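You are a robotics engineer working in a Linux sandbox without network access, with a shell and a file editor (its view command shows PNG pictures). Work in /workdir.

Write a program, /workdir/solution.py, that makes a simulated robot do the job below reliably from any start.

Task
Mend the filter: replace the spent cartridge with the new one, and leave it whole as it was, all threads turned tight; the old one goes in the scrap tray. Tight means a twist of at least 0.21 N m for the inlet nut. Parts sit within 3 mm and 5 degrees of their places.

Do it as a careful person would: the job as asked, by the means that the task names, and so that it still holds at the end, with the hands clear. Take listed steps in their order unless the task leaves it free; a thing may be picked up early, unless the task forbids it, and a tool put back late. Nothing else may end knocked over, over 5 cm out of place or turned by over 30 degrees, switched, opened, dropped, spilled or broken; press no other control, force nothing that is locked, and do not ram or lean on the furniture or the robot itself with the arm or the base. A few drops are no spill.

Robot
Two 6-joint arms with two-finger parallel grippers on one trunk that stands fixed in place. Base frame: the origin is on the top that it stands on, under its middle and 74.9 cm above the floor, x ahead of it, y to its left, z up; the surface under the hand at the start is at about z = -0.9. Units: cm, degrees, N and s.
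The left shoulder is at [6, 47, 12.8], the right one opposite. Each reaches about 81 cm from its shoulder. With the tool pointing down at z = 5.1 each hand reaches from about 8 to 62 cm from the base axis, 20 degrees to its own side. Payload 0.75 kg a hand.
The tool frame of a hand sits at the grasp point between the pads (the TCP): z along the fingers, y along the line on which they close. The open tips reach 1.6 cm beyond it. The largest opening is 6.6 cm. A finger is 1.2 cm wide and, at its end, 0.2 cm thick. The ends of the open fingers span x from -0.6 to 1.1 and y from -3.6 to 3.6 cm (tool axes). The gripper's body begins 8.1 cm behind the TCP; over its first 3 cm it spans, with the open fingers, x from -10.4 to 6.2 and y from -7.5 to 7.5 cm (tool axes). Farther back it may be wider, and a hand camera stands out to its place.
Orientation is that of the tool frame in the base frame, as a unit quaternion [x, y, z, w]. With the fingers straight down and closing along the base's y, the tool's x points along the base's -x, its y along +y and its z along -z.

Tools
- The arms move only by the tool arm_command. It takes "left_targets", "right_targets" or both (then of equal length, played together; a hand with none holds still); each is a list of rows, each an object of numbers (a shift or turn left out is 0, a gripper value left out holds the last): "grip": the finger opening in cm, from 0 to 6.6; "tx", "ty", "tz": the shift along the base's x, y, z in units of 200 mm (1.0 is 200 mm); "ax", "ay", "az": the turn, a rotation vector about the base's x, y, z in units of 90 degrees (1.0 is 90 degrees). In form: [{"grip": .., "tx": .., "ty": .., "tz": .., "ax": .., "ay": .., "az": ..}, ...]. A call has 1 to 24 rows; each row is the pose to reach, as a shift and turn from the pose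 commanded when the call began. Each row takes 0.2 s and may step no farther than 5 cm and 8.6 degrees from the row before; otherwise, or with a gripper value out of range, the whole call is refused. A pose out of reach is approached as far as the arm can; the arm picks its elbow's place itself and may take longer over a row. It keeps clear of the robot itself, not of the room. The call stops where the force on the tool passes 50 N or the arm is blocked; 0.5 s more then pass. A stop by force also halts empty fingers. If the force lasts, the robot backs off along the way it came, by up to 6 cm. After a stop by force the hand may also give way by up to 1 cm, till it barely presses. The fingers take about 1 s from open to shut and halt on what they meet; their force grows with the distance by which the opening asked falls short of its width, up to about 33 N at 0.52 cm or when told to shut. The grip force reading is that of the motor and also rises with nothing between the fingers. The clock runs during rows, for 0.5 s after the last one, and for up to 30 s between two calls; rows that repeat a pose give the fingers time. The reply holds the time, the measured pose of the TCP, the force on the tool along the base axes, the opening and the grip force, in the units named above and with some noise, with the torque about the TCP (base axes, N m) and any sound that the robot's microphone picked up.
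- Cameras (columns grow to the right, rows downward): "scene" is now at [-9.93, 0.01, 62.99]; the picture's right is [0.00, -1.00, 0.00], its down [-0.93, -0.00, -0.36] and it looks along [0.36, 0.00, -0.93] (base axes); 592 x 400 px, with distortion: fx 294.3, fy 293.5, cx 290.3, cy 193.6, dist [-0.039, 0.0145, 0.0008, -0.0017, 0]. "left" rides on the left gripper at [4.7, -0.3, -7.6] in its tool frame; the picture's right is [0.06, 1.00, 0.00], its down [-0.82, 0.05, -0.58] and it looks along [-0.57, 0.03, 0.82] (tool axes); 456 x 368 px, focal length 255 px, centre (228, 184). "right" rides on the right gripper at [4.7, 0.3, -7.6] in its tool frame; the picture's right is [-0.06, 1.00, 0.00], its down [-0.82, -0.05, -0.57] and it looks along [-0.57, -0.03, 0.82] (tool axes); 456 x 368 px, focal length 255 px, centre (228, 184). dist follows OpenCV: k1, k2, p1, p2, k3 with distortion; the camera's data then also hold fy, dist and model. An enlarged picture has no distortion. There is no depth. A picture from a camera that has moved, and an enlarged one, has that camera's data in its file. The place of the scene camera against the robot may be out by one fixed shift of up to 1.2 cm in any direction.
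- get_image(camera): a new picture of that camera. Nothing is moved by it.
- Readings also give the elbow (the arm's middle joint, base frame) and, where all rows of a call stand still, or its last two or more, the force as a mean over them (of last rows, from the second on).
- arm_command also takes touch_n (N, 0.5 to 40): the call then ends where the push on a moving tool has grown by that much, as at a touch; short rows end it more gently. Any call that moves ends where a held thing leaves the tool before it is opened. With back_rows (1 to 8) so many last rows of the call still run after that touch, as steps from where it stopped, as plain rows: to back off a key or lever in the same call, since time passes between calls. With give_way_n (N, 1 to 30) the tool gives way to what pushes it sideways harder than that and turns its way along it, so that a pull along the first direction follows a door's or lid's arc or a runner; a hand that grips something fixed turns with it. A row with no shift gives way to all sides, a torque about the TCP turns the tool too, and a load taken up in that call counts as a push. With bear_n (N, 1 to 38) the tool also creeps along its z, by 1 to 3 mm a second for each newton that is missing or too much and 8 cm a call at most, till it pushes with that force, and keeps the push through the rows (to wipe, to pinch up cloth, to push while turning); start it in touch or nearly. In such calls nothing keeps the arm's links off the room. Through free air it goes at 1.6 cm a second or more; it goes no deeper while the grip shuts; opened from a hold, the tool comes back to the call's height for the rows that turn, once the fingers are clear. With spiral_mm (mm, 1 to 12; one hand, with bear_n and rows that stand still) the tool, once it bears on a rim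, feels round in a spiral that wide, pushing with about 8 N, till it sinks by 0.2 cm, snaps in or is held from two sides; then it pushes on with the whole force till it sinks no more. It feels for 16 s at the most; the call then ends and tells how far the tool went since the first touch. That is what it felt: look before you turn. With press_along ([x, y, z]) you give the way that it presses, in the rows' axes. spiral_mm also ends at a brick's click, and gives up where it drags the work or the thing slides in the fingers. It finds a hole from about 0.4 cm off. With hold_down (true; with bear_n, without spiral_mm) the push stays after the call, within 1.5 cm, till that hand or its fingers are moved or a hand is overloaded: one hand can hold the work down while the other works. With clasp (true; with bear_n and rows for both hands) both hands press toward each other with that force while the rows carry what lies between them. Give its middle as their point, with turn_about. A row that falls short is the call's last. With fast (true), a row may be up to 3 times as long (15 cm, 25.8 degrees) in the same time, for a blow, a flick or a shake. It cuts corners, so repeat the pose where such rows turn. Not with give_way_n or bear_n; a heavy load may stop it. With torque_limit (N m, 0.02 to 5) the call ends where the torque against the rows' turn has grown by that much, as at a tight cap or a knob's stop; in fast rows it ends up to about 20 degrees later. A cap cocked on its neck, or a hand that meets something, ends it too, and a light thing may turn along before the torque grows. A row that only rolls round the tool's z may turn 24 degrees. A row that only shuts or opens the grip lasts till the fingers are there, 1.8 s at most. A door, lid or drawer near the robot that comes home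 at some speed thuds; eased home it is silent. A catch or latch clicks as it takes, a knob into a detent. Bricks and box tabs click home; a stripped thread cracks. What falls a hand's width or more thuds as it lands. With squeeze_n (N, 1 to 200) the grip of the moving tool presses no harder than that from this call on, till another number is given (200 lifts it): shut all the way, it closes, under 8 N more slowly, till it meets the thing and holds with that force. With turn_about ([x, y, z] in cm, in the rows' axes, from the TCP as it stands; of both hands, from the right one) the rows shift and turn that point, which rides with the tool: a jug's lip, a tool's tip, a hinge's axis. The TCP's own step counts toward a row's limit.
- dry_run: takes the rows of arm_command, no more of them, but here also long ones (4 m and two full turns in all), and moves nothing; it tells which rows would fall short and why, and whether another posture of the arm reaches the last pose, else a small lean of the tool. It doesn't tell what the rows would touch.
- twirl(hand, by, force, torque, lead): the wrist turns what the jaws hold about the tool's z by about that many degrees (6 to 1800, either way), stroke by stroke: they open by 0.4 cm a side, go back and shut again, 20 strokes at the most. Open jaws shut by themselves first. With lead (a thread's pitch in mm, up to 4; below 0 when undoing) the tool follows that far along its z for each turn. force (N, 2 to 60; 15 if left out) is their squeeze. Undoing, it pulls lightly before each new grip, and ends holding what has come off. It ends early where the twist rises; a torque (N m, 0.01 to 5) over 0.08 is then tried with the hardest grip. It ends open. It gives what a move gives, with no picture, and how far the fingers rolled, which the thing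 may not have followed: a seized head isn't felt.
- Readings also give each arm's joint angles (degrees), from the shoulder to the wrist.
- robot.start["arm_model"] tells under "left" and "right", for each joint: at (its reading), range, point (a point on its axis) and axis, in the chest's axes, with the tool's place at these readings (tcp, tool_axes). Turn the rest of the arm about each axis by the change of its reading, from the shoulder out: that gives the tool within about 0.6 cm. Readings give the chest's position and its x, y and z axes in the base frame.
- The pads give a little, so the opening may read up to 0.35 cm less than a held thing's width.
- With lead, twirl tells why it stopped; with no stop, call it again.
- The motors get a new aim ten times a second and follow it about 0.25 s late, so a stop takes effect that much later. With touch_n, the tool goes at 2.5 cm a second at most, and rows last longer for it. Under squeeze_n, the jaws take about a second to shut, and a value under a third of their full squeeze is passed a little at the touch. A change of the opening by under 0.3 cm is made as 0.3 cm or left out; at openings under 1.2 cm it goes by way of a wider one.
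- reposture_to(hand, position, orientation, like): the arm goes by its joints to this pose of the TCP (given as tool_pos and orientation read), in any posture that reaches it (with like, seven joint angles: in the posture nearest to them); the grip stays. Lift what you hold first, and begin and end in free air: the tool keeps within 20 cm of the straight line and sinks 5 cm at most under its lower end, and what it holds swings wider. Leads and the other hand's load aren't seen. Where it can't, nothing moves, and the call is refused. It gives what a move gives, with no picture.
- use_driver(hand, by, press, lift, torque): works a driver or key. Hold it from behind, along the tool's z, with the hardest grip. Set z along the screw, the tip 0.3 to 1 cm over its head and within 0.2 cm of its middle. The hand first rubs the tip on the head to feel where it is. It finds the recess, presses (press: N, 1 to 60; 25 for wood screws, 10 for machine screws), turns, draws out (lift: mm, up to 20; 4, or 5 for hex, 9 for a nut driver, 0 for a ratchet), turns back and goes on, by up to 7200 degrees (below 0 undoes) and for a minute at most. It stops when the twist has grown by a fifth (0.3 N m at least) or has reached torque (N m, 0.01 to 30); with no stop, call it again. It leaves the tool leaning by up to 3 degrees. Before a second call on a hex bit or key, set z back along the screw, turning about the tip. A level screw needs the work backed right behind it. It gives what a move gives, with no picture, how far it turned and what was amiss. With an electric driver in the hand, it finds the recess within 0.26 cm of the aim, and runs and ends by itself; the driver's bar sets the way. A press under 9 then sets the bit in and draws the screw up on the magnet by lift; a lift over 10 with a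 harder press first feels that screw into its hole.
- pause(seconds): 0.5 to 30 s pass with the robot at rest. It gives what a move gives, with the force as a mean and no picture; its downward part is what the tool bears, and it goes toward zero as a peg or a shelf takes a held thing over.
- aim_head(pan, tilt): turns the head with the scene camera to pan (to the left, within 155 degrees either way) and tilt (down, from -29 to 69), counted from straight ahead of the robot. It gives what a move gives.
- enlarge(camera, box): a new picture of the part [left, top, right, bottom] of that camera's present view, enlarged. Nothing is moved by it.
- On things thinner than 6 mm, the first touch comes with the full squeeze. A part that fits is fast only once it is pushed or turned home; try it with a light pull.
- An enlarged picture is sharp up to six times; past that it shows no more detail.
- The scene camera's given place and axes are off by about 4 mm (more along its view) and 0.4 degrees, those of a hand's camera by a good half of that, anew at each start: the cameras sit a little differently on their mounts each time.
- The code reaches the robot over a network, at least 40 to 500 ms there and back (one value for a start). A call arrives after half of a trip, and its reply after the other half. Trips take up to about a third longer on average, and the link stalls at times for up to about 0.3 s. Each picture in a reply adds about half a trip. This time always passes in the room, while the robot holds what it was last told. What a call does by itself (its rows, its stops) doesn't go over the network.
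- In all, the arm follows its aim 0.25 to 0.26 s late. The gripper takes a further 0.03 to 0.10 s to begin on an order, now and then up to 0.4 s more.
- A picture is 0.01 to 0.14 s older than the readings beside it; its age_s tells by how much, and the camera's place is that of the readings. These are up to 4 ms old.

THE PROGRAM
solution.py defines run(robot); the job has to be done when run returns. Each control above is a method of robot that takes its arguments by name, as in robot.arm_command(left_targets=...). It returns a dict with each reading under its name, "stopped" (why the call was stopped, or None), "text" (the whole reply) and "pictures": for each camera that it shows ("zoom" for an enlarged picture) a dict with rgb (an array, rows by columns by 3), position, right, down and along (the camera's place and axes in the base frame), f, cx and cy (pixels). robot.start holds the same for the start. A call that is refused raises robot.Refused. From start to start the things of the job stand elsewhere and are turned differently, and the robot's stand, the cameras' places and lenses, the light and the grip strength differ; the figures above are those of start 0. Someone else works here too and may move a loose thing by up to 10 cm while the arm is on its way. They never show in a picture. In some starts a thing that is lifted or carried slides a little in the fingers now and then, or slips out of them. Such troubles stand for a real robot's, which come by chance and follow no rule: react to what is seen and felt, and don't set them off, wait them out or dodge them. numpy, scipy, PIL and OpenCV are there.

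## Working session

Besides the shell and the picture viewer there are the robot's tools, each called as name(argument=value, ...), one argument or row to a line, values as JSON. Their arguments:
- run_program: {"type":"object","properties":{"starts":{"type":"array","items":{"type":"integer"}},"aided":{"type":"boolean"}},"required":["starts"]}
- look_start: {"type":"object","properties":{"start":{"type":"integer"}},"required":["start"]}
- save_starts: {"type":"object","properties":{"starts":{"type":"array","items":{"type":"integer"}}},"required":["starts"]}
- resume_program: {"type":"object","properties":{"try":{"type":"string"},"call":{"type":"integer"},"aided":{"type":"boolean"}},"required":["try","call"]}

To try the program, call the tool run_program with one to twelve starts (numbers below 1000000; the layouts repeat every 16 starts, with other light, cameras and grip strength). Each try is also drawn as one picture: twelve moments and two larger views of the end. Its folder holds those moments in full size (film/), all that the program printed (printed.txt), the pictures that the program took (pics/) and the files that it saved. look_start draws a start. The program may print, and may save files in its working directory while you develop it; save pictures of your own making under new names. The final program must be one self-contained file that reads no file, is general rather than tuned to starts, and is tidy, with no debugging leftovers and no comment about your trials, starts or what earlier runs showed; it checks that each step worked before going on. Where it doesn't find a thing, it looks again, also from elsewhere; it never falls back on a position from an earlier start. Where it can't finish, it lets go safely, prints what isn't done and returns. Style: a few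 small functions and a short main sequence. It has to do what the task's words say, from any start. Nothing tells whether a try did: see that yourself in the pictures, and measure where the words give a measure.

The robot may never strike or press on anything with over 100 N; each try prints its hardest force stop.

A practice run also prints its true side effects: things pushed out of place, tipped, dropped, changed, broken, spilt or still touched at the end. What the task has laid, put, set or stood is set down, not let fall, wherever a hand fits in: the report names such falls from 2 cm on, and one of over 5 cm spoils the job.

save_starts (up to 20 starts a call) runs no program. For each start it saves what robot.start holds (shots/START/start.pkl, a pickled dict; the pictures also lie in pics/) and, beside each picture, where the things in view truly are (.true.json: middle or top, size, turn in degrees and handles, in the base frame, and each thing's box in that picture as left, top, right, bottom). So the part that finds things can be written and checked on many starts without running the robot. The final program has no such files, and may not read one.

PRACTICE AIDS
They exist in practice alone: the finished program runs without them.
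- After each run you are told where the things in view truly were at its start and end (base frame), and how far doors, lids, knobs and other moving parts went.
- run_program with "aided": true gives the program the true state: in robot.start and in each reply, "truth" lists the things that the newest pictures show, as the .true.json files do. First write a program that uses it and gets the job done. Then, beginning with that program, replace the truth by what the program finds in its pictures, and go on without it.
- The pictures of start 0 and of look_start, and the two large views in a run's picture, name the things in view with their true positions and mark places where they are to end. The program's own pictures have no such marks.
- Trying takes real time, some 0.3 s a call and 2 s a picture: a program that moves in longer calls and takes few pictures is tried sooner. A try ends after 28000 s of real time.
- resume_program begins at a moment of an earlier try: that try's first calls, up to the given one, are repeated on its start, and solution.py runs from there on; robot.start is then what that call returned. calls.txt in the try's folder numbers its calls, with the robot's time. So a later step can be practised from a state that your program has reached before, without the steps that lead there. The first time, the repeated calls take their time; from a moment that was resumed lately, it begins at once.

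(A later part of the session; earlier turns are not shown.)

```bash
cd /workdir/dev; cat f_room.py g_job.py
```

```text
# ---------------------------------------------------------------- the room

HAND = np.array([[0, 6.2, -9.2, 1.9], [0, -6.2, -9.2, 1.9], [0, 3.3, -9.2, 2.2], [0, -3.3, -9.2, 2.2],
                 [0, 0, -10.5, 2.6], [5.1, 0, -8.3, 1.4], [-8.6, 0, -11.8, 3], [-5, 0, -13, 2.2],
                 [0, 0, -13, 3.4], [0, 0, -17, 3.6], [0, 0, -20.5, 3.8]])     # balls: x, y, z, radius
FINGER = np.array([[0, 0.2, 1, 0.7], [0, 0.6, -1.5, 1.3], [1, 1, -5.3, 1.8], [-1, 1, -5.3, 1.8]])
TRUNK = [(0, 0, 5.4, 5.5), (0, 0, 4.0, 8.6), (6, 47, 9, 15), (6, -47, 9, 15)]      # posts: x, y, radius, top
BLOCK = 2.4                   # height of the block that the filter stands on
WRIST, BONE = 20.0, 30.3      # lengths from the TCP to the wrist, and of the upper arm and forearm


class Part:
    """A round part: the circles [radius, height] that show from its top and from its base, its size and place."""

    def __init__(self, name, rims, base, radius, height, level, depth, slack, tilts=(0,), colour=None):
        self.name, self.colour = name, colour
        self.model = np.array(rims), np.array(base), radius, height, level     # level: of its top in the filter
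        self.depth, self.tilts = depth, tilts     # how far under its top the TCP goes, and at which tilts
        self.slack = slack                        # how far it may slide in the fingers
        self.top = self.origin = self.seat = None     # where its top is, was last taken from, and belongs
        self.resize(1.03)

    def resize(self, scale):
        self.scale = scale
        self.rims, self.base, self.radius, self.height, self.level = (value * scale for value in self.model)

    def ends(self, top, axis=UP):
        """The middles of its highest and its lowest circle."""
        return np.array([top, top + self.rims[:, 1].min() * axis])


class Room:
    """What stands on the table, and how well a hand keeps clear of it."""

    def __init__(self, parts):
        self.parts = parts
        self.table = -0.5      # roughly, till it is measured
        self.rod = self.leaflet = self.tray = self.bare = None

    def on_rod(self, top):
        return top is not None and norm(top[:2] - self.rod[:2]) < 1.5 and top[2] > self.table + 6

    def in_tray(self, top):
        return self.tray is not None and np.abs((top - self.tray[0]) @ self.tray[1][:, :2]).max() < self.tray[2] - 1.5

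    def others(self, part):
        """The round tops that could be mistaken for the part's."""
        tops = [other.top for other in self.parts if other is not part and other.top is not None]
        return tops + ([] if self.rod is None else [np.r_[self.rod[:2], self.table + 5]])

    def around(self, top):
        """The things that a hand has to come close to in order to hold a part here."""
        if self.on_rod(top):
            return ["filter"] + [part for part in self.parts if self.on_rod(part.top)]
        return ["tray"] if self.in_tray(top) else []

    def headroom(self, place):
        """The height from which the fingertips may go sideways here."""
        return self.rod[2] + 1.5 if norm(place[:2] - self.rod[:2]) < 4 else self.table

    def rise(self, part, top):
        """How far a part has to be lifted from here to be free."""
        return self.rod[2] - top[2] + part.height + 2.5 if self.on_rod(top) else 5

    def distance(self, points, skip=()):
        """How far the points are from everything but the table and the things to skip."""
        posts = list(TRUNK)
        posts += [(*part.top[:2], part.radius, part.top[2]) for part in self.parts
                  if part.top is not None and part not in skip]
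        if "filter" not in skip:
            posts += [(*self.rod[:2], radius, top) for radius, top in
                      ((5.8, self.table + BLOCK), (2.7, self.table + 5), (0.6, self.rod[2]))]
        x, y, z = np.moveaxis(points, -1, 0)
        gaps = [np.hypot((x - 0.5) * 0.949 + (z - 9) * 0.315, y) - 1.8]      # the mast
        for px, py, radius, top in posts:
            out, over = np.hypot(x - px, y - py) - radius, z - top
            gaps.append(np.where((out > 0) & (over > 0), np.hypot(out, over), np.maximum(out, over)))
        foot, into, half = self.leaflet
        deep, high = (points - foot) @ into, z - self.table
        gaps.append(np.max([0.32 * high - 0.947 * deep, deep - 21, high - 28.5,
                            np.abs((points - foot) @ np.cross(UP, into)) - half - 1], 0) - 0.5)
        if self.tray is not None and "tray" not in skip:
            middle, axes, half = self.tray
            gaps.append(np.maximum(np.abs((points - middle) @ axes[:, :2]).max(-1) - half, high - 3.8))
        return np.min(gaps, 0)

    def clearance(self, arm, poses, skip=(), width=OPEN):
        """How far the arm keeps from the things and from the ends of its reach, at each pose."""
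        finger = FINGER + [0, width / 2, 0, 0]
        balls = np.vstack([HAND, finger, finger * [1, -1, 1, 1]])
        R = arm.axes_at(poses)
        points = poses[:, None, :3] + balls[:, :3] @ R.transpose(0, 2, 1)
        wrist = poses[:, :3] - WRIST * R[:, :, 2]
        span = wrist - arm.shoulder
        length = norm(span)[:, None]
        lift = UP - span * span[:, 2:] / length ** 2
        elbow = span / 2 + lift / norm(lift)[:, None] * np.sqrt(np.maximum(BONE ** 2 - length ** 2 / 4, 0))
        bend = np.degrees(np.arccos(np.clip(((span - elbow) * R[:, :, 2]).sum(-1) / BONE, -1, 1)))
        forearm = np.stack([wrist + (elbow - span) * share for share in (0.2, 0.4, 0.6)], 1)
        gaps = self.distance(np.hstack([points, forearm]), skip) - np.r_[balls[:, 3], 4.7, 3.6, 3.3]
        outward = (elbow * span / norm(span[:, :2])[:, None])[:, :2].sum(-1)
        return np.min([gaps.min(-1), (points[..., 2] - balls[:, 3]).min(-1) - self.table + 3,
                       2 * (59.5 - length[:, 0]), length[:, 0] - 18, outward + 15,
                       (bend - 12) / 4, (122 - bend) / 2], 0) - arm.caution

    def route(self, arm, goal):
        """Poses that lead the hand, with the part that it holds, clear of everything to the goal."""
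        start, load = arm.pose, arm.load
        hang = load.height + arm.held[0][2] if load else TIP

        def corners(trials):
            poses = np.tile([start, start, goal, goal], (len(trials), 1, 1))
            poses[:, 1:3, :3] += trials.reshape(-1, 2, 3) * [14, 14, 12] + [0, 0, 8]
            return poses

        def gaps(paths):
            shares = np.linspace(0, 1, 8)[:, None]
            poses = (paths[:, :-1, None] * (1 - shares) + paths[:, 1:, None] * shares).reshape(-1, 6)
            gap = np.minimum(self.clearance(arm, poses, (), arm.width), poses[:, 2] - hang - self.table)
            if load:
                body = poses[:, None, :3] + np.linspace(0.7 * load.radius - hang, 0, 3)[:, None] * UP
                gap = np.minimum(gap, self.distance(body).min(-1) - 1.1 * load.radius)
            return gap.reshape(len(paths), -1)

        def score(trials, _):
            paths = corners(trials)
            return -norm(np.diff(paths[..., :3], axis=1)).sum(-1) - 3 * (np.maximum(3 - gaps(paths), 0) ** 2).sum(-1)

        straight = gaps(np.linspace(start, goal, 4)[None])[0]
        ends = min(straight[0], straight[-1])
        if straight.min() > (2.5 if norm(goal[:3] - start[:3]) > 8 else min(2.5, ends - 0.3)):
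            return [goal]
        path = corners(search(score, 400, [0.3] * 6, 7)[0][None])
        note("route", path[0, 1, :3] - start[:3], path[0, 2, :3] - goal[:3], ends, straight.min(), gaps(path).min())
        if gaps(path).min() < min(ends - 0.5, 0.2):
            raise Missed(f"the {arm.name} hand has no free way to {np.round(goal[:3], 1)}")
        return list(path[0, 1:])

    def holds(self, arm, part, tops, tilts=None, rolls=None):
        """For each tilt and each place of the part's top, the best pose to hold and lift it there, and its cost."""
        tilts, rolls = tilts or part.tilts, np.array(rolls or range(-150, 151, 15 if len(tops) == 1 else 30))
        poses = np.zeros((len(tilts), len(tops), len(rolls), 6))
        poses[..., :3], poses[..., 3] = (np.array(tops) - part.depth * UP)[:, None], rolls
        poses[..., 4] = np.reshape(tilts, (-1, 1, 1))
        rise, skip = (self.rise(part, tops[0]), self.around(tops[0])) if len(tops) == 1 else (5, [])
        gap = np.min([self.clearance(arm, poses.reshape(-1, 6) + height * RISE, [part, *skip], 2 * part.radius + 1.5)
                      for height in np.linspace(0, rise, int(rise / 4) + 1)], 0).reshape(poses.shape[:3])
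        cost = np.maximum(3.5 - gap, 0) ** 2 + 30 * np.maximum(0.8 - gap, 0)
        cost += (rolls / 70) ** 2 + (poses[..., 4] / 15) ** 2
        cost[(gap < -0.3) | (np.abs(rolls) > 150)] = np.inf
        return np.take_along_axis(poses, cost.argmin(2)[..., None, None], 2)[:, :, 0], cost.min(2)

    def spots(self, part, avoid=None):
        """Where the part's top could be with the part set aside, and how crowded or far each of these places is."""
        places, space = self.bare
        gap, away = self.distance(places + UP, [part]) - part.radius, norm((places - self.rod)[:, :2])
        cost = np.maximum(7 - gap, 0) ** 2 / 4 + np.maximum(8 - space, 0) ** 2 / 6
        cost += away / 10 + np.maximum(16 - away, 0) / 2
        if avoid is not None:
            cost += 8 * np.maximum(11 - norm((places - avoid)[:, :2]), 0)
        good = (gap > 1.5) & (away < 36)
        return np.c_[places[good, :2], np.full(good.sum(), self.table + part.height)], cost[good]


# ---------------------------------------------------------------- the job

# The parts' shapes as circles (radius, height); their common scale is measured.
SPIGOT = [(0.99, -0.075), (0.913, 0), (0.67, 0), (0.595, -0.075)]      # the nut from above
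BORE = [(1.45, 0), (0.55, 0), (1.46, -1.5)]                            # and from below
DOME = [(0.62, 0), (2.5, -0.53), (2.53, -8.9)]                         # the housing from above
MOUTH = [(2.53, 0), (2.3, 0), (2.5, -8.4)]                             # and from below
DISC = [(2.1, -0.05), (1.85, 0), (0.87, 0), (0.6, 0)]                  # the face of a ring or a cartridge
PILE, CUP, DRUM = (DISC + [(2.1, -height)] for height in (3.9, 1.9, 3.55))
ROD = 13.9       # height of the filter's rod over the table
SEEN = 0.45      # the least score of a part's circles in a picture that shows it
STANDS = 0.78    # the same for a part on the table, which shows whole and may be upside down
TIGHT = 0.45     # N m of twist for the nut, as read with the wrist's friction
SPREAD = np.array([1.0, 0.4, 0.4, 2.5, 2.5, 2.5, 0.2, 0.2, 0.2, 0.2, 0.2, 0.2])   # of an arm's errors
ASIDE, TRAY, FILTER = "set aside", "put in the scrap tray", "fitted to the filter"


class Job:
    """The steps of the job, and what is known about the things."""

    def __init__(self, robot):
        self.robot, self.random = robot, np.random.default_rng(0)
        self.arms = [Arm(robot, "left"), Arm(robot, "right")]
        self.nut = Part("inlet nut", SPIGOT, BORE, 1.5, 2.42, 15.35, 0.45, 0.35, colour=yellowness)
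        self.housing = Part("housing", DOME, MOUTH, 2.53, 8.9, 12.85, 1.7, 1.2)
        self.pile = Part("pile of rings", PILE, PILE, 2.1, 3.9, 12.2, 1.8, 0.35)
        self.cup = Part("bead cup", CUP, CUP, 2.1, 1.9, 10.2, -0.1, 0.35)      # the lowest ring of the pile
        self.spent = Part("spent cartridge", DRUM, DRUM, 2.1, 3.55, 8.3, 0.9, None, (0, 12, 24))
        self.new = Part("new cartridge", DRUM, DRUM, 2.1, 3.55, 8.3, 0.9, 0.8, (0, 12, 24), blueness)
        self.room = Room([self.nut, self.housing, self.pile, self.spent, self.new])
        self.shift = np.zeros(3)      # of the scene camera from its given place
        self.worker = None            # the arm that works on the filter

    # ---- finding things

    def scene(self, pan=0):
        """A picture of the scene camera, with the hands out of its way."""
        self.clear_away()
        self.robot.aim_head(pan=pan, tilt=69)
        return Picture(self.robot.get_image(camera="scene")["pictures"]["scene"], shift=self.shift)

    def sightings(self, near):
        """Pictures from more and more places: from the head first, then from the hands over this place."""
        for pan in (0, 60, -60):
            yield self.scene(pan)
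        for arm in sorted(self.arms, key=lambda arm: not arm.calibrated) if self.worker else []:
            self.clear_away()
            for pose in self.views(arm, np.r_[near[:2], self.room.table + 13], 4):
                self.go(arm, pose)
                yield Picture(self.robot.get_image(camera=arm.name)["pictures"][arm.name], arm)

    def seek(self, name, near, find):
        """Looks from one place after another till a picture shows the thing."""
        if not any(find(picture) for picture in self.sightings(near)):
            raise Trouble(f"the {name} is nowhere to be seen")

    def spot(self, picture, part, height, least=STANDS):
        """The part's top as this picture's camera sees it: where it was, near there, or where its colour is."""
        room, guesses = self.room, []
        if part.top is not None:
            guesses += [(part.top, 1.2), (np.r_[part.top[:2], height], 11)]
        if part.colour:
            pixels = peaks(cv2.GaussianBlur(part.colour(picture.rgb), (0, 0), 4), 3)
            guesses += [(guess, 2.5) for guess in picture.points(pixels, height)] if len(pixels) else []
        for guess, reach in guesses:
            zoom = picture.enlarge(self.robot, guess[None], reach + 3.5)
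            alike = [top for top in room.others(part) if not (room.on_rod(top) and room.on_rod(guess))]
            top, _, quality = fit_rims(zoom, part.rims, guess, reach, 0.045 * norm(guess - zoom.place), ignore=alike)
            note("spot", part.name, reach, top, top - guess, quality)
            if guess is part.top and room.on_rod(guess) and quality > least:
                return top
            apart = not self.worker or room.distance(picture.level(top, height), [part, "tray"]) > -0.5
            if apart and quality > STANDS:
                return top
        return None

    def locate(self, picture, part, least=STANDS):
        """Updates the part's place if the picture shows it elsewhere; tells whether it shows it at all."""
        height = self.room.table + part.height
        top = self.spot(picture, part, height, least)
        if top is None:
            return False
        if self.room.on_rod(top):
            part.top = np.r_[self.room.rod[:2], max(top[2], part.seat[2])]
        elif part.top is None or norm(picture.level(top, part.top[2]) - part.top) > 0.9:
            part.top = picture.level(top, height)
            note("LOCATED", part.name, part.top)
        return True

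    def locate_tray(self, picture):
        tray = find_tray(picture, self.room.table)
        self.room.tray = tray or self.room.tray
        return tray is not None

    def survey(self):
        """Finds the tray and the loose parts anew; gives the picture."""
< truncated lines 261-508 >
... if tries % 4 == 1:
                self.look_in_hand(arm)
                pose = arm.pose_for(np.r_[rod[:2], arm.held_top()[2] + 0.6], roll)
            if arm.held_top()[2] < deep:
                return
            if not tries or arm.height() < pose[2] - 1.1:
                pose, tries = np.r_[pose[:2], arm.height() + 0.6, pose[3:]], 0
            tries += 1
            arm.move(arm.pose + 0.5 * RISE, free=False)
            beside = pose + np.r_[spiral(tries), 0, 0, 0]
            arm.move(beside + 0.2 * RISE, beside - 0.1 * RISE, free=False)
        raise Missed(f"the {part.name} does not go down to its place")

    def fit(self, arm, roll):
        """Puts the held part in its place in the filter."""
        part, room = arm.load, self.room
        if part is self.nut:
            end, roll = self.sweep(arm, arm.pose_for(part.seat, 0), room.around(part.seat))
            self.thread(arm, roll, room.rod[2] + part.height + 0.8)
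            self.engage(arm, roll)
            self.screw(arm, roll, end)
        else:
            self.thread(arm, roll, part.seat[2] + 0.45)
        self.release(arm, part)
        note("seated", part.name, part.top - part.seat)
        if part.top[2] > part.seat[2] + 0.3:
            raise Missed(f"the {part.name} stands too high in the filter")
        if part is self.pile and (part.top - part.seat)[2] < (self.new.top - self.new.seat)[2] - 0.55:
            raise Trouble("a ring of the pile is lost")

    # ---- a part that has fallen

    def inspect(self, part, place):
        """Top and axis of the part, standing or lying, if two like looks or one clear one show it near here."""
        room, fits = self.room, []
        arm = min(self.arms, key=lambda arm: (not arm.calibrated, norm(arm.shoulder - place)))
        foot, step = np.r_[place[:2], room.table], BLOCK * (norm((place - room.rod)[:2]) < 8)
        guess, part.top = part.top, foot + (step + part.height) * UP
        for pose in self.views(arm, place, 12, 12):
            self.go(arm, pose)
            picture = arm.snap(place[None], part.height / 2 + 4)
            top, axis, quality = fit_fallen(picture, part, foot, step, room.others(part))
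            note("fallen", part.name, place, top, axis, quality)
            if quality > 1.35 * SEEN:
                if any(norm(top - fit[1]) < 0.5 and axis @ fit[2] > 0.97 for fit in fits):
                    return top, axis
                fits.append((quality, top, axis))
        quality, *best = max(fits, key=lambda fit: fit[0], default=[0])
        if quality > 2 * SEEN:
            return best
        part.top = guess
        return None

    def find_fallen(self, part, before):
        """Inspects whatever is new on the table since the picture from before."""
        places = newcomers(before, self.scene(), self.room.table + part.radius, self.room.rod)[:3]
        finds = (self.inspect(part, place) for place in places if self.room.distance(place, [part, "tray"]) > -1)
        return next(filter(None, finds), None)

    def turns(self, arm, part, top, axis):
        """Ways to give a fallen part a quarter turn, or to move a part to where there is room, with their costs."""
        room, lies, upright = self.room, abs(axis[2]) < 0.7, axis[2] > 0.7
        middle, yaw = top - (part.depth + 0.9) * axis, np.degrees(np.arctan2(axis[1], axis[0]))
        spots, crowding = room.spots(part)
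        _, later = room.holds(self.worker if upright else arm, part, spots, [0 if upright else 50], [0])
        ways = [(side, tilt, tilt) for side in range(0, 360, 90 if part.height < OPEN - 2 else 180)
                for tilt in (-25, 0, 25, 45) if lies or side == 180]
        for side, first, last in ways if upright else ways + [(180, 50, -40), (0, -40, 50)]:
            roll = (yaw + side - arm.heading(middle) + 180) % 360 - 180
            picks, cost = room.holds(arm, part, [middle + (part.depth + 0.8) * UP], [first], [roll] if lies else None)
            puts, costs = room.holds(arm, part, spots, [last], [max(side - 180, -150)] if first == last else None)
            costs = cost[0] + costs[0] + crowding + (20 + np.minimum(later[0], 60)) * (first == last)
            pick, put = picks[0, 0], puts[0, costs.argmin()]
            pick[:3] = middle - 1.2 * arm.axes_at(pick)[:, 2]
            rest = part.height - part.depth - 0.9 if upright or lies and first != last else part.radius
            put[2] = room.table + rest + 1.2 * np.cos(np.radians(last))
            cost = costs.min() + 40 * arm.caution * self.random.random()      # after a stop, other ways get a chance
            yield cost, arm, pick, put, top, axis, part.height if side % 180 else 2 * part.radius

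    def rescue(self, part, top, axis):
        """Takes a fallen or hemmed-in part with a slanted hand, and sets it down, if need be at another slant."""
        ends = [(top, axis)]
        if part in (self.new, self.spent) and axis[2] < 0.7:      # a cartridge is alike at both ends
            ends.append((top - part.height * axis, -axis))
        options = [way for arm in self.arms if arm.calibrated for end in ends for way in self.turns(arm, part, *end)]
        cost, arm, pick, put, top, axis, width = min(options, key=lambda option: option[0])
        note("plan turn", part.name, cost, np.isfinite([option[0] for option in options]).sum(), arm.name, pick, put, width)
        if cost == np.inf:
            raise Trouble(f"no hand can get at the {part.name}")
        above = (part.height / 2 + 4) * RISE
        self.clear_away(but=arm)
        self.go(arm, pick + above)
        arm.move(pick, step=1.5)
        arm.settle(0.15)
        part.top = top
        self.close_on(arm, part, axis, width)
        arm.load, part.top = part, None
        arm.move(pick + above, step=1)
        self.go(arm, put + above)
        arm.move(put + 1.5 * RISE, step=1.5)
        arm.lower(put[2] - 1)
        note("stood", arm.where() - put)
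        self.release(arm, part)

    # ---- the nut

    def regrip(self, arm, roll):
        """Lets go of the nut, rolls back and takes it anew at the height where it now is."""
        nut = self.nut
        nut.top, arm.load = arm.held_top(), None
        arm.ease()
        arm.grip(2 * nut.radius + 1.4)
        arm.roll(roll, 22)
        self.look(arm, nut, 0.5, 0.6)
        arm.move(np.r_[self.room.rod[:2], nut.top[2] - nut.depth, roll, 0, 0])
        arm.settle()
        self.close_on(arm, nut)

    def unscrew(self, arm, start, end):
        """Undoes the nut stroke by stroke, till it follows a light pull."""
        arm.roll(start)
        for _ in range(int(4000 / (end - start))):
            arm.roll(end)
            if arm.pull():
                return
            self.regrip(arm, start)
        raise Missed("the nut does not come off")

    def engage(self, arm, roll):
        """Turns the nut a little on the rod's tip, here and there, till the thread holds it against a light pull."""
        top = middle = np.r_[self.room.rod[:2], arm.held_top()[2]]
        for tries in range(16):
            self.nut.top, arm.load = top, None
            arm.move(arm.pose_for(top - 0.25 * UP, roll), arm.pose_for(top - 0.25 * UP, roll - 35), free=False)
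            if not arm.pull():
                return
            note("NOT ENGAGED", tries)
            self.nut.top, arm.load, top = None, self.nut, middle + spiral(tries)
            self.look_in_hand(arm)
            arm.move(arm.pose_for(top + 0.8 * UP, roll))
            arm.settle()
            arm.lower(arm.pose[2] - 1.5)
            top[2] = arm.held_top()[2]
        raise Missed("the nut does not take the thread")

    def screw(self, arm, start, end):
        """Turns the nut down stroke by stroke, and then tight in small steps."""
        self.regrip(arm, start)
        for _ in range(int(4500 / (start - end))):
            arm.move(arm.pose - 0.25 * RISE, free=False)
            free = True
            while free and arm.pose[3] > end:
                free = arm.roll(max(end, arm.pose[3] - 115), 5, torque_limit=0.22) and arm.twist < 0.25
                note("wind", arm.pose[3], arm.push, arm.twist)
            self.regrip(arm, start)
            twists = []
            while not free and len(twists) < 16 and max(twists, default=0) < TIGHT:
                arm.roll(arm.pose[3] - 2.5)
                twists.append(arm.twist)
            if twists and twists[-1] > 0.75 * TIGHT:
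                note("tight", np.array(twists))
                return
        raise Missed("the nut does not get tight")

    # ---- planning

    def plan(self, part, goal):
        """The arm and its poses to take and to put the part, and whether that is the goal or a stop on the way."""
        room, options = self.room, []
        arms = self.arms if len(part.tilts) > 1 else [self.worker]
        spots, crowding = room.spots(part)
        stops = {arm: room.holds(arm, part, spots) for arm in arms}
        ends, onward = {}, np.maximum(norm(spots - self.worker.shoulder) - norm(room.rod - self.worker.shoulder), 0) / 4
        if goal != ASIDE:
            top = part.seat if goal == FILTER else room.tray[0] + part.height * UP
            ends = {arm: room.holds(arm, part, [top]) for arm in (arms if goal == TRAY else [self.worker])}
            onward = 5 + np.min([(stops[arm][1] + cost).min(0) for arm, (_, cost) in ends.items()], 0)
        for arm in arms:
            picks, first = room.holds(arm, part, [part.top])
            choices = [(stops[arm][0], stops[arm][1] + crowding + onward, goal == ASIDE)]
            for puts, cost, final in choices + ([(*ends[arm], True)] if arm in ends else []):
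                tilt, index = np.unravel_index((first + cost).argmin(), cost.shape)
                options.append(((first + cost).min(), arm, picks[tilt, 0], puts[tilt, index], final))
        best = min(options, key=lambda option: option[0])
        note("plan", part.name, np.array([option[0] for option in options]), best[1].name, *best[2:])
        if best[0] < np.inf:
            return best[1:]
        if room.on_rod(part.top):
            raise Trouble(f"no hand can get at the {part.name}")
        self.rescue(part, *self.inspect(part, part.top - part.height / 2 * UP) or (part.top, UP))
        raise Missed(f"the {part.name} was hemmed in")

    def back_off(self):
        """Raises the hands from where a step went amiss, and sees whether a part has left the fingers."""
        for arm in self.arms:
            part = arm.load
            if part and arm.width < 2 * part.radius - 1:
                top, arm.load = arm.held_top(), None
                part.top = part.seat if self.room.on_rod(top) else np.r_[top[:2], self.room.table + part.height]
            if arm.load:
                arm.move(arm.pose + max(self.room.rise(part, arm.held_top()), 0) * RISE, step=1)
            elif norm(arm.pose[:3] - arm.home[:3]) > 5:
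                arm.grip(OPEN)
                arm.draw_up(np.clip(arm.pose[2] + 4.5, self.room.headroom(arm.pose), self.nut.seat[2] + 3.5))

    def empty_hands(self):
        """Sets aside what the hands hold; the pile away from where it may have left a ring."""
        for arm in self.arms:
            if arm.load:
                spots, crowding = self.room.spots(arm.load, self.pile.origin if arm.load is self.pile else None)
                puts, cost = self.room.holds(arm, arm.load, spots)
                tilt = np.abs(np.array(arm.load.tilts) - arm.pose_for(spots[0], 0)[4]).argmin()
                self.set_down(arm, puts[tilt, (cost[tilt] + crowding).argmin()])

    def find(self, part, before):
        """Finds the part anew, and stands it up if it has fallen since the picture from before."""
        if self.locate(self.scene(), part):
            return
        fallen = self.find_fallen(part, before)
        if fallen and (fallen[1][2] > 0.7 or part is self.spent and self.room.in_tray(fallen[0])):
            part.top = fallen[0]
        elif fallen:
            self.rescue(part, *fallen)
        else:
            part.top = part.origin if part.top is None else part.top
            near = self.room.rod if part.top is None else part.top
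            self.seek(part.name, near, lambda picture: self.locate(picture, part, SEEN))

    def arrived(self, part, goal):
        """Whether the part is at its goal without being carried there."""
        if goal == FILTER:
            return part is self.cup and self.room.on_rod(part.top)
        return self.room.in_tray(part.top) if goal == TRAY else not self.room.on_rod(part.top)

    def bring(self, part, goal, before=None):
        """Carries the part to its goal, and begins anew where that goes amiss."""
        miss = None
        for arm in self.arms:
            arm.caution /= 2
        for _ in range(14):
            try:
                if miss:
                    self.back_off()
                scene = self.survey()
                before = before or scene
                self.empty_hands()
                if part is self.pile and self.cup in self.room.parts:
                    self.bring(self.cup, goal, before)
                if miss or part.top is None:
                    self.find(part, before)
                if goal == TRAY and self.room.tray is None:
                    self.seek("scrap tray", -self.room.rod, self.locate_tray)
                if self.arrived(part, goal):
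                    return
                miss = None
                arm, pick, put, final = self.plan(part, goal)
                self.take(arm, part, pick)
                if final and goal == FILTER:
                    return self.fit(arm, put[3])
                self.set_down(arm, put)
                if final:
                    return
            except Missed as error:
                miss = error
                note("MISSED", miss)
        raise Trouble(miss or f"the {part.name} is out of reach")

    def give_up(self):
        """Sets down what the hands hold and takes them out of the way."""
        for step in (self.back_off, self.empty_hands, self.clear_away):
            try:
                step()
            except (Trouble, self.robot.Refused) as trouble:
                print(f"While letting go, {trouble}.")


def run(robot):
    """Takes the filter apart, swaps the cartridge and builds it up again; the last step checks the tray."""
    job = Job(robot)
    steps = [(job.nut, ASIDE), (job.housing, ASIDE), (job.pile, ASIDE), (job.spent, TRAY), (job.new, FILTER),
             (job.pile, FILTER), (job.housing, FILTER), (job.nut, FILTER), (job.spent, TRAY)]
    try:
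        for arm in job.arms:
            arm.start_out()
        job.seek("filter", None, job.locate_filter)
        while steps:
            job.bring(*steps[0])
            steps.pop(0)
        print("The filter is mended.")
    except (Trouble, robot.Refused) as trouble:
        left = "; ".join(f"{part.name} {goal}" for part, goal in steps[:-1] or steps)
        print(f"Stopped, as {trouble}. Not done: {left}.")
        job.give_up()
```

```bash
cd /workdir/dev; cat c_pic.py d_rim.py e_scene.py
```

```text
# ---------------------------------------------------------------- pictures

EVEN = np.array([0.75487767, 0.56984029, 0.41421356,      # strides that fill a box evenly
                 0.30277564, 0.14005494, 0.61803399])


class Picture:
    """A picture with its camera's true place; that of a hand camera follows the arm's calibration."""

    def __init__(self, data, arm=None, shift=0):
        self.rgb = data["rgb"].astype(np.float32)
        self.size = np.array(self.rgb.shape[1::-1])
        self.focal = np.array([data["f"], data.get("fy", data["f"])])
        self.centre = np.array([data["cx"], data["cy"]]) - 0.5
        self.dist = np.array(data.get("dist", np.zeros(5)), float)
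        axes = np.column_stack([data["right"], data["down"], data["along"]])
        self.place, self.axes = self.given = np.array(data["position"]) + shift, Rotation.from_matrix(axes).as_matrix()
        self.arm, self.shift = arm, shift
        if arm:
            self.joints = arm.joints
            self.calibrate(arm.errors)

    def calibrate(self, errors):
        place, R = self.arm.correct(self.joints, *self.given, errors[:6])
        self.place, self.axes = place + R @ errors[6:9], R @ turn(errors[9:12])

    def pixels(self, points):
        local = (points - self.place) @ self.axes
        flat = np.clip(local[..., :2] / np.maximum(local[..., 2:], 1e-3), -2, 2)
        if self.dist.any():
            x, y = flat[..., 0], flat[..., 1]
            k1, k2, p1, p2, k3 = self.dist
            r2 = x * x + y * y
            radial = 1 + r2 * (k1 + r2 * (k2 + r2 * k3))
            flat = np.stack([x * radial + 2 * p1 * x * y + p2 * (r2 + 2 * x * x),
                             y * radial + 2 * p2 * x * y + p1 * (r2 + 2 * y * y)], -1)
        return flat * self.focal + self.centre

    def points(self, pixels, height):
        """Where these pixels' rays meet the level plane at this height."""
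        flat = (np.reshape(pixels, (-1, 1, 2)) - self.centre) / self.focal
        flat = cv2.undistortPoints(flat, np.eye(3), self.dist)[:, 0]
        rays = np.column_stack([flat, np.ones(len(flat))]) @ self.axes.T
        return self.place + rays * (height - self.place[2]) / np.minimum(rays[:, 2:], -1e-3)

    def level(self, point, height):
        """Where the line of sight to the point meets the level plane at this height."""
        return self.place + (point - self.place) * (height - self.place[2]) / (point[2] - self.place[2])

    def sample(self, image, points):
        """The values of an image of this size where the points show; 0 outside."""
        pixels = self.pixels(points).astype(np.float32)
        values = cv2.remap(image, pixels.reshape(len(pixels), -1, 2), None, cv2.INTER_LINEAR)
        return values.reshape(pixels.shape[:-1] + image.shape[2:])

    def enlarge(self, robot, points, radius):
        """A new picture from the same camera, enlarged on balls round the points."""
        pixels, radii = self.pixels(points), self.focal * radius / norm(points - self.place)[:, None]
        low, high = (pixels - radii).min(0), (pixels + radii).max(0)
        half = self.size / 2 * min(1, ((high - low) / self.size).max())
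        middle = np.clip((low + high) / 2, half, self.size - half)
        box = np.r_[middle - half, middle + half].round(1).tolist()
        reply = robot.enlarge(camera=self.arm.name if self.arm else "scene", box=box)
        return Picture(reply["pictures"]["zoom"], self.arm, self.shift)


def search(score, first, steps, rounds=13):
    """Best of a score over the box from -1 to 1 in each dimension, by breeding random trials."""
    random = np.random.default_rng(0)
    trials = (np.arange(first)[:, None] * EVEN[:len(steps)] + 0.5) % 1 * 2 - 1
    for number in range(rounds):
        scores = np.concatenate([score(some, number) for some in np.array_split(trials, len(trials) // 2000 + 1)])
        shrink = 0.8 ** number
        best = np.argsort(-scores)[:int(60 * shrink) + 4]
        winner, trials = trials[best[0]], np.resize(trials[best], (300, len(steps)))
        trials[len(best):] += random.normal(size=trials[len(best):].shape) * np.minimum(steps, 0.5) * shrink
        trials = np.clip(trials, -1, 1)
    return winner, scores[best[0]]


def peaks(image, count):
    """Pixels of the highest local maxima."""
    rows, columns = np.nonzero((image == ndimage.maximum_filter(image, 21)) & (image > 0))
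    order = np.argsort(-image[rows, columns])[:count]
    return np.column_stack([columns, rows])[order]


def edge_field(picture):
    """Edge strength, evened out over the picture, times the cosine and sine of twice its direction."""
    smooth = cv2.GaussianBlur(np.sqrt(picture.rgb + 4), (0, 0), 0.8)
    slope = (cv2.Scharr(smooth, -1, 1, 0) + 1j * cv2.Scharr(smooth, -1, 0, 1)) / 32
    power = (np.abs(slope) ** 2).sum(-1)
    field = (slope ** 2).sum(-1) / np.sqrt((power + 0.01) * (cv2.GaussianBlur(power, (0, 0), 4) + 0.02))
    return np.dstack([field.real, field.imag]).astype(np.float32)


def rim_scores(picture, field, rims, tops, axes, count):
    """How well the edges follow these circles, for each top centre and axis; low circles count where they show."""
    angles = np.linspace(0, 2 * np.pi, count, endpoint=False)[:, None]
    u, v = across(axes)
    outward = u[:, None] * np.cos(angles) + v[:, None] * np.sin(angles)
    points = (tops[:, None, None] + rims[:, 0, None, None] * outward[:, None]
              + rims[:, 1, None, None] * axes[:, None, None])
    pixels = picture.pixels(points).astype(np.float32)
    along = (np.roll(pixels, 1, 2) - np.roll(pixels, -1, 2)) @ [1, 1j]
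    seen = cv2.remap(field, pixels.reshape(len(tops), -1, 2), None, cv2.INTER_LINEAR).reshape(pixels.shape) @ [1, -1j]
    fit = -np.real(seen * along ** 2) / (np.abs(along) ** 2 + 1e-9)
    facing = ((picture.place - points.mean(0)) * outward[0]).sum(-1) > 0
    return fit[:, facing | (rims[:, 1:] > -1)].mean(-1)


def fit_rims(picture, rims, top, reach, depth, tilt=0, axis=UP, ignore=()):
    """Top centre, axis and score of a round part, sought within a reach sideways, a depth and a tilt."""
    distance = norm(top - picture.place)
    view = (top - picture.place) / distance
    shifts = np.vstack([np.array(across(view if tilt else UP)) * reach, view * depth])
    tilts = np.array(across(axis)) * np.radians(tilt)
    field, per_cm = edge_field(picture), picture.focal[0] / distance
    for point in ignore:
        cv2.circle(field, picture.pixels(point).astype(int).tolist(), int(2.4 * per_cm), (0, 0), -1)
    fields = [cv2.GaussianBlur(field, (0, 0), blur * per_cm) for blur in (0.05, 0.02)] + [field]

    def frames(trials):
        axes = axis + trials[:, 3:] @ tilts
        return top + trials[:, :3] @ shifts, axes / norm(axes)[:, None]

    def score(trials, number):
        tops, axes = frames(trials)
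        open_face = np.minimum(-2.5 * axes @ view, 1)     # circles seen edge-on would match any straight edge
        return open_face * rim_scores(picture, fields[min(number // 3, 2)], rims, tops, axes, 32 if number < 6 else 72)

    steps = np.array([0.05, 0.05, 0.025 * distance, 3, 3]) / np.maximum([reach, reach, depth, tilt, tilt], 1e-3)
    best, quality = search(score, int(np.clip(900 * reach ** 2, 1500, 40000)), steps)
    tops, axes = frames(best[None])
    return tops[0], axes[0], quality


def fit_fallen(picture, part, foot, step, ignore):
    """Top centre, axis and score of a part near this place on the table or up to a step over it, however it lies."""
    ways = [turn(yaw * UP) @ turn([0, dip, 0])[:, 0] for yaw in range(0, 360, 20) for dip in (0, 28)]
    ends = [(foot + part.height * UP, UP, rims) for rims in (part.rims, part.base)]
    ends += [(foot + part.radius * UP + sign * part.height / 2 * way, sign * way, rims)
             for way in ways for sign, rims in ((1, part.rims), (-1, part.base))]
    fits = [(*fit_rims(picture, rims, end + step / 2 * UP, 2.8, 0.6 + step / 2, 0, axis, ignore), rims)
            for end, axis, rims in ends if axis @ (picture.place - end) > 0.35 * norm(picture.place - end)]
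    fits = [(*fit_rims(picture, rims, end, 0.5, 0.8, 15, axis, ignore), rims)
            for end, axis, _, rims in sorted(fits, key=lambda fit: -fit[2])[:4]]
    end, axis, quality, rims = max(fits, key=lambda fit: fit[2])
    return (end, axis, quality) if rims is part.rims else (end - part.height * axis, -axis, quality)


# ---------------------------------------------------------------- the scene camera

def yellowness(rgb):
    """How much more yellow each pixel is than its surroundings."""
    red, green, blue = cv2.GaussianBlur(rgb, (0, 0), 0.7).transpose(2, 0, 1)
    yellow = cv2.morphologyEx((np.minimum(red, green) - blue) / (red + 30), cv2.MORPH_TOPHAT, np.ones((11, 11)))
    return yellow * np.clip((green - blue) / (green + 10) - 0.3, 0, 0.35)


def blueness(rgb):
    red, green, blue = cv2.GaussianBlur(rgb, (0, 0), 1.5).transpose(2, 0, 1)
    return np.clip((blue - np.maximum(red, 0.8 * green)) / (blue + 30) - 0.2, 0, 0.2)


def find_leaflet(scene, table):
    """Middle of the leaflet's bottom edge, the way into it and half its width."""
    light = np.log(scene.rgb[..., 2] + 20)
    paper = cv2.morphologyEx(light, cv2.MORPH_CLOSE, np.ones((7, 7)))
    ink = np.minimum(cv2.blur(1.0 * ((paper - light > 0.15) & (paper > np.percentile(paper, 65))), (15, 15)), 0.1)
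    middle = scene.points(peaks(cv2.GaussianBlur(ink, (0, 0), 40, borderType=cv2.BORDER_CONSTANT), 1), table + 12)[0]

    def edges(trials):
        yaw = np.arctan2(middle[1], middle[0]) + 0.9 * trials[:, 0]
        into = np.column_stack([np.cos(yaw), np.sin(yaw), 0 * yaw])
        foot = middle - 12 * UP + into * (10 * trials[:, 1:2] - 5) + np.cross(UP, into) * 12 * trials[:, 2:3]
        return foot, into, 21 + 2 * trials[:, 3]

    outline = np.array([(u, 0, 0, 0.7) for u in np.linspace(-1, 1, 40)]      # places on the page and ways into it
                       + [(u, v, -u, 0) for u in (-1, 1) for v in np.linspace(0.1, 0.6, 10)])
    inside = np.mgrid[-0.8:0.8:6j, 0.1:0.5:3j].reshape(2, -1).T

    def score(trials, _):
        foot, into, half = edges(trials)
        page = np.stack([np.cross(UP, into), 0.65 * into + 1.26 * UP], 1) * half[:, None, None]
        shades = np.array([scene.sample(paper, foot[:, None] + (outline[:, :2] + step * outline[:, 2:]) @ page)
                           for step in (0.025, 0.07, 0.14, -0.025, -0.07, -0.14)])
        contrast = np.clip(shades[:3] - shades[3:], -0.05, 0.25).mean((0, 2))
        return contrast + scene.sample(ink, foot[:, None] + inside @ page).mean(1)

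    return [value[0] for value in edges(search(score, 4000, [0.05, 0.1, 0.15, 0.3])[0][None])]


def find_tray(picture, table):
    """Middle of the tray's floor, its axes and half its width; None if it does not show whole."""
    red, green, blue = cv2.GaussianBlur(picture.rgb, (0, 0), 0.7).transpose(2, 0, 1)
    labels, count = ndimage.label((red > 2.1 * green + 8) & (red > 1.8 * blue))
    if not count:
        return None
    pixels = np.argwhere(labels == 1 + np.argmax(np.bincount(labels.ravel())[1:]))[:, ::-1]
    middle, size, angle = cv2.minAreaRect(picture.points(pixels, table + 3)[:, :2].astype(np.float32))
    return (np.r_[middle, table + 0.4], turn(UP * angle), max(size) / 2) if min(size) > 10.5 else None


def newcomers(before, scene, height, rod):
    """Places at this height where something shows beside the rod that was not there before, the largest first."""
    old, new = (np.sqrt(cv2.GaussianBlur(picture.rgb, (0, 0), 0.8) + 4) for picture in (before, scene))
    near = np.ones((3, 3))
    change = norm(np.maximum(np.maximum(new - cv2.dilate(old, near), cv2.erode(old, near) - new), 0))
    sharp = norm(cv2.morphologyEx(new, cv2.MORPH_GRADIENT, near))
    ends = scene.pixels(np.array([rod + UP, rod - 9 * UP])).astype(int).tolist()
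    cv2.line(change, *ends, 0, int(5.5 * scene.focal[0] / norm(rod - scene.place)))
    blobs = ndimage.binary_closing((change > 1) & (sharp > 2), iterations=4)
    _, _, sizes, pixels = cv2.connectedComponentsWithStats(blobs.astype(np.uint8))
    places = scene.points(pixels, height)
    return [places[i] for i in np.argsort(-sizes[:, 4]) if i and sizes[i, 4] > 30 and norm(places[i]) < 55]


def bare_table(scene, table):
    """Places on the table, 2 cm apart, and how far it is bare round each; what is off its colour counts half."""
    line = np.arange(-40, 40, 0.5)
    cells = np.stack(np.meshgrid(line, line, [table], indexing="ij"), -1)[:, :, 0]
    light = np.log(scene.sample(cv2.GaussianBlur(scene.rgb, (0, 0), 2), cells) + 15)
    tint = light - 0.85 * light.mean(-1, keepdims=True)
    slope = norm(np.concatenate(np.gradient(tint, axis=(0, 1)), -1))
    middle = (np.abs(cells[..., 0] - 5) < 9) & (np.abs(cells[..., 1]) < 33)
    unlike = norm(tint - np.median(tint[middle], 0))
    plain = (slope < 0.012 + np.percentile(slope[middle], 20)) & (unlike < 0.2)
    labels, _ = ndimage.label(ndimage.binary_opening(plain, iterations=2))
    bare = np.isin(labels, labels[middle & (labels > 0)])
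    likely, sure = (ndimage.distance_transform_edt(mask)[::4, ::4] * 0.5 for mask in (bare, bare & (unlike < 0.1)))
    return cells[::4, ::4][likely > 2.4], (np.minimum(likely, 8) + sure)[likely > 2.4] / 2
```

```bash
cd /workdir/dev; sed -n 88,345p g_job.py
```

```text
        return True

    def locate_tray(self, picture):
        tray = find_tray(picture, self.room.table)
        self.room.tray = tray or self.room.tray
        return tray is not None

    def survey(self):
        """Finds the tray and the loose parts anew; gives the picture."""
        scene = self.scene()
        self.locate_tray(scene)
        for part in self.room.parts:
            if not self.room.on_rod(part.top) and all(arm.load is not part for arm in self.arms):
                self.locate(scene, part)
        return scene

    def chart(self, nut_top, scale):
        """Sets out the room from the place and the size of the nut on the whole filter."""
        room, scene = self.room, self.scene()
        for part in room.parts:
            part.resize(scale)
        room.table = nut_top[2] - self.nut.level
        room.rod = np.r_[nut_top[:2], room.table + ROD * scale]
        for part in room.parts:
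            part.seat = np.r_[nut_top[:2], room.table + part.level]
            part.top = None if part is self.new else part.seat
        room.leaflet, room.bare = find_leaflet(scene, room.table), bare_table(scene, room.table)
        self.locate_tray(scene)
        note("chart", scale, self.shift, room.table, room.tray and room.tray[0])

    def locate_filter(self, scene):
        """Finds the filter by its nut, and calibrates the nearer arm and the scene camera on it."""
        nut, height = self.nut, self.room.table + self.nut.level
        seen = self.spot(scene, nut, height)
        if seen is None:
            return False
        self.chart(scene.level(seen, height), nut.scale)
        arm = min(self.arms, key=lambda arm: norm(arm.shoulder - seen))
        try:
            scale = self.calibrate(arm, nut, 0.8)
        except Missed:
            return False
        self.worker, self.shift = arm, nut.top - scene.place - (seen - scene.place) * scale / nut.scale
        self.chart(nut.top, scale)
        return True

    def views(self, arm, point, count, least_tilt=-18):
        """Free poses, as unlike as can be and the farthest first, from which the hand camera sees the point."""
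        views = self.random.uniform([-3, -1.5, 4, -100, least_tilt, -16], [0, 1.5, 11, 100, 36, 16], (1500, 6))
        poses = np.column_stack([np.tile(point, (len(views), 1)), views[:, 3:]])
        poses[:, :3] -= (arm.axes_at(poses) @ views[:, :3, None])[..., 0]
        gap = self.room.clearance(arm, poses)
        free = gap > np.clip(np.sort(gap)[-100], 1, 3)
        note("views", free.sum(), np.sort(gap)[-100])
        if free.sum() < count:
            return []
        marks, poses = views[free] * [3, 3, 4, 0.3, 1, 1], poses[free]
        chosen = [np.argmin(norm(marks - [0, 0, 44, 0, 0, 0]))]
        while len(chosen) < count:
            chosen.append(norm(marks[:, None] - marks[chosen]).min(1).argmax())
        return poses[chosen[:1] + sorted(chosen[1:], key=lambda index: -marks[index, 2])]

    def calibrate(self, arm, part, doubt):
        """Finds the arm's errors and the part's place from many views of its top; gives the part's scale."""
        guess, values, pictures, seen = part.top, np.r_[arm.errors, part.top, part.scale], [], []

        def measure(picture, reach):
            top, _, quality = fit_rims(picture, part.model[0] * values[15], values[12:15], reach, reach)
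            note("view", top - values[12:15], quality)
            return (top - picture.place) @ picture.axes / values[15], quality

        def misses(values):
            for picture in pictures:
                picture.calibrate(values[:12])
            thought = np.array([(values[12:15] - picture.place) @ picture.axes for picture in pictures])
            scales = norm(thought) / norm(np.array(seen))
            grown = (guess[2] - self.room.table) * (values[15] / part.scale - 1) * UP
            return np.r_[(thought / scales[:, None] - seen).ravel() / 0.015, (scales / values[15] - 1) / 0.005,
                         values[:12] / SPREAD, (values[12:15] - guess - grown) / doubt,
                         (values[15] - part.scale) / 0.04]

        for number, pose in enumerate(self.views(arm, guess, 12)):
            if number > 2 * len(pictures) + 1:
                break
            self.go(arm, pose)
            reach = 3.2 if len(pictures) < 4 else 1.5
            picture = arm.snap(part.ends(values[12:15]), part.rims[:, 0].max() + reach)
            sight, quality = measure(picture, reach)
            if quality > SEEN:
                pictures.append(picture)
                seen.append(sight)
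                values = least_squares(misses, values, loss="soft_l1", f_scale=3).x
                arm.adopt(values[:12])
        if len(pictures) >= 8:
            seen[:] = [measure(picture, 0.4)[0] for picture in pictures]
            values = least_squares(misses, values, loss="cauchy", f_scale=3).x
            note("calibrate", arm.name, values, "\n   ", norm(misses(values)[:3 * len(seen)].reshape(-1, 3)))
            if np.sort(norm(misses(values)[:3 * len(seen)].reshape(-1, 3)))[7] < 4:
                arm.adopt(values[:12])
                part.top, arm.calibrated = values[12:15], True
                return values[15]
        arm.adopt(np.zeros(12))
        raise Missed(f"the views of the {part.name} do not agree")

    def look(self, arm, part, reach=1.2, depth=0.8):
        """Finds the part's top with the hand camera."""
        picture = arm.snap(part.ends(part.top), part.rims[:, 0].max() + reach + 0.3)
        top, _, quality = fit_rims(picture, part.rims, part.top, reach, depth)
        note("look", part.name, top, top - part.top, quality)
        if quality < (SEEN if self.room.on_rod(top) else STANDS):
            raise Missed(f"the {part.name} is not where it was")
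        part.top = top

    def look_in_hand(self, arm):
        """Finds how the held part sits in the fingers; tells how far it has slid out since the last look."""
        part, (place, R) = arm.load, arm.frame()
        top, axis = arm.held_top(), R @ arm.held[1]
        picture = arm.snap(part.ends(top, axis), part.rims[:, 0].max() + 1.2)
        fits = [fit_rims(picture, part.rims, top - slide * axis, reach, 1.5 * reach, tilt, axis)
                for slide, reach, tilt in ((0, 0.7, 6), (1.4, 1.2, 12))]
        now, axis_now, quality = max(fits, key=lambda fit: fit[2])
        note("in hand", part.name, (now - top) @ R, np.degrees((axis_now - axis) @ R), quality, rim_scores(picture, edge_field(picture), part.rims[-1:], now[None], axis_now[None], 72), arm.width)
        if quality < SEEN:
            return np.inf
        arm.held = (now - place) @ R, axis_now @ R
        return (top - now) @ axis

    # ---- taking and putting

    def go(self, arm, pose, *onward):
        """Takes the hand on a free way to the pose, and straight on through any further poses."""
        arm.move(*self.room.route(arm, pose), *onward, step=2 if arm.load else 3)

    def clear_away(self, but=None):
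        for arm in self.arms:
            if arm is not but and norm(arm.pose[:3] - arm.home[:3]) > 5:
                self.go(arm, arm.home)

    def sweep(self, arm, pose, skip):
        """The widest range of rolls that is free at this pose."""
        rolls = np.arange(-150, 151, 10.0)
        poses = np.tile(pose, (len(rolls), 1))
        poses[:, 3] = rolls
        gap = self.room.clearance(arm, poses, skip, 5)
        short, long = (ndimage.minimum_filter1d(gap, count, mode="constant").max() for count in (5, 12))
        labels, _ = ndimage.label(gap >= min(short, np.clip(long, 1.5, 2.7)))
        free = rolls[labels == 1 + np.bincount(labels)[1:].argmax()]
        note("sweep", free[0], free[-1], short, long)
        return free[0], free[-1]

    def close_on(self, arm, part, axis=UP, width=None):
        """Shuts the fingers and checks by their opening that they hold the part."""
        place, R = arm.frame()
        arm.grip(0)
        note("grasp", part.name, arm.where() - arm.pose, arm.width, 2 * part.radius)
        if abs(arm.width + 0.15 - (width or 2 * part.radius)) > 0.5:
            raise Missed(f"the fingers did not close on the {part.name}")
        arm.held = (part.top - place) @ R, axis @ R

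    def take(self, arm, part, pose):
        """Comes down on the part, takes it and lifts it free."""
        room = self.room
        self.clear_away(but=arm)
        if not arm.calibrated:
            self.calibrate(arm, part, 0.4)
        screwed = part is self.nut and room.on_rod(part.top)
        if screwed:
            start, end = self.sweep(arm, pose, room.around(part.top))
            pose[3] = start
        above = part.depth + TIP + 2.5
        self.go(arm, pose + max(above, room.headroom(pose) + TIP - pose[2]) * RISE, pose + above * RISE)
        self.look(arm, part)
        pose = np.r_[part.top - part.depth * UP, pose[3:]]
        if screwed and part.top[2] > part.seat[2] + 0.3:
            pose[3] += 25      # room to turn it in a little, as a nut may jam at the very end of its thread
        arm.move(pose + (above - 1) * RISE, pose, step=1.5)
        arm.settle(0.06 if screwed else 0.15)
        self.close_on(arm, part)
        if screwed:
            self.unscrew(arm, start, end)
        self.lift(arm, part)

    def lift(self, arm, part):
        """Lifts the part a little and then free; puts it down again if it has slid in the fingers."""
        pose, part.origin = arm.pose, part.top
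        arm.load, part.top = part, None
        arm.move(pose + 3 * RISE, step=0.6)
        if not part.slack or self.look_in_hand(arm) < part.slack:
            return arm.move(pose + self.room.rise(part, part.origin) * RISE, step=1)
        if part is self.pile and not self.room.on_rod(part.origin):
            arm.move(pose + 5 * RISE, step=1)
            self.empty_hands()
        else:
            arm.move(pose + 2.6 * RISE, free=False)
            arm.lower(pose[2])
            arm.grip(2 * part.radius + 1.4)
            arm.load, part.top = None, part.origin
        raise Missed(f"the {part.name} slid in the fingers")

    def release(self, arm, part):
        """Lets go, draws back and checks that the part stands there."""
        part.top, arm.load = arm.held_top(), None
        arm.grip(2 * part.radius + 1.4)
        arm.draw_up(part.top[2] + 2.5)
        arm.grip(OPEN)
        self.look(arm, part)
        arm.draw_up(self.room.headroom(arm.pose))

    def set_down(self, arm, put):
        """Stands the held part on the table or in the tray."""
        part = arm.load
        top = put[:3] + part.depth * UP
        self.go(arm, arm.pose_for(top + 5 * UP, put[3]))
        unsure = self.look_in_hand(arm) == np.inf
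        pose = arm.pose_for(top, put[3])
        above = pose + (4.2 if unsure or self.room.in_tray(top) else 1) * RISE
        arm.move(above + 0.6 * RISE, above, step=1.5)
        highest = pose[2] + (3 if unsure else 1.5)
        if not any(arm.lower(pose[2] - 4) and arm.height() < highest for _ in range(2)):      # a joint may stick once
            raise Missed(f"the {part.name} did not come to stand where it should")
        note("down", part.name, arm.where() - pose)
        self.release(arm, part)
        if part is self.pile:
            self.check_pile(part, self.cup)

    def check_pile(self, pile, cup):
        """Sees by its height whether the pile is whole; a cup that it has lost becomes a part of its own."""
        missing = self.room.table + pile.height - pile.top[2]
        cup.resize(pile.scale)
        if abs(missing - cup.height) < 0.6:
            pile.rims[-1, 1] += cup.height
            pile.height, pile.depth = pile.height - cup.height, cup.depth
            cup.origin, cup.seat = pile.origin - pile.height * UP, pile.seat - pile.height * UP
            self.room.parts.append(cup)
            raise Missed(f"the {pile.name} has lost the {cup.name}")
        if missing > 1:
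            raise Trouble("a ring of the pile is lost")

    def thread(self, arm, roll, deep):
        """Lowers the held part over the rod till its top rests this deep, feeling round where it catches."""
        part, rod = arm.load, self.room.rod
        back = (arm.shoulder - rod) * [1, 1, 0]
        self.go(arm, arm.pose_for(rod + 4 * back / norm(back) + (part.height + 2.5) * UP, roll))
        if self.look_in_hand(arm) > (part.slack if part is self.pile else part.height):
            self.empty_hands()
            raise Missed(f"the {part.name} does not sit right in the fingers")
        meets = self.pile.top[2] if part is self.housing else rod[2]
        pose = arm.pose_for(np.r_[rod[:2], meets + part.height + 1.4], roll)
        arm.move(arm.pose_for(rod + (part.height + 2) * UP, roll), pose, step=1)
        arm.settle()
        for _ in range(3):      # steps in free air, from which the arm learns how it lags on the way down
            arm.move(arm.pose - 0.25 * RISE)
            note("low", arm.push, arm.height() - arm.pose[2], norm((arm.where() - arm.pose)[:2]))
        tries = 0
        while tries < 20 and arm.lower(arm.pose_for(part.seat, roll)[2] - 1):
            note("thread", part.name, arm.where() - pose, arm.held_top()[2] - deep)
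            if tries % 4 == 1:
                self.look_in_hand(arm)
```

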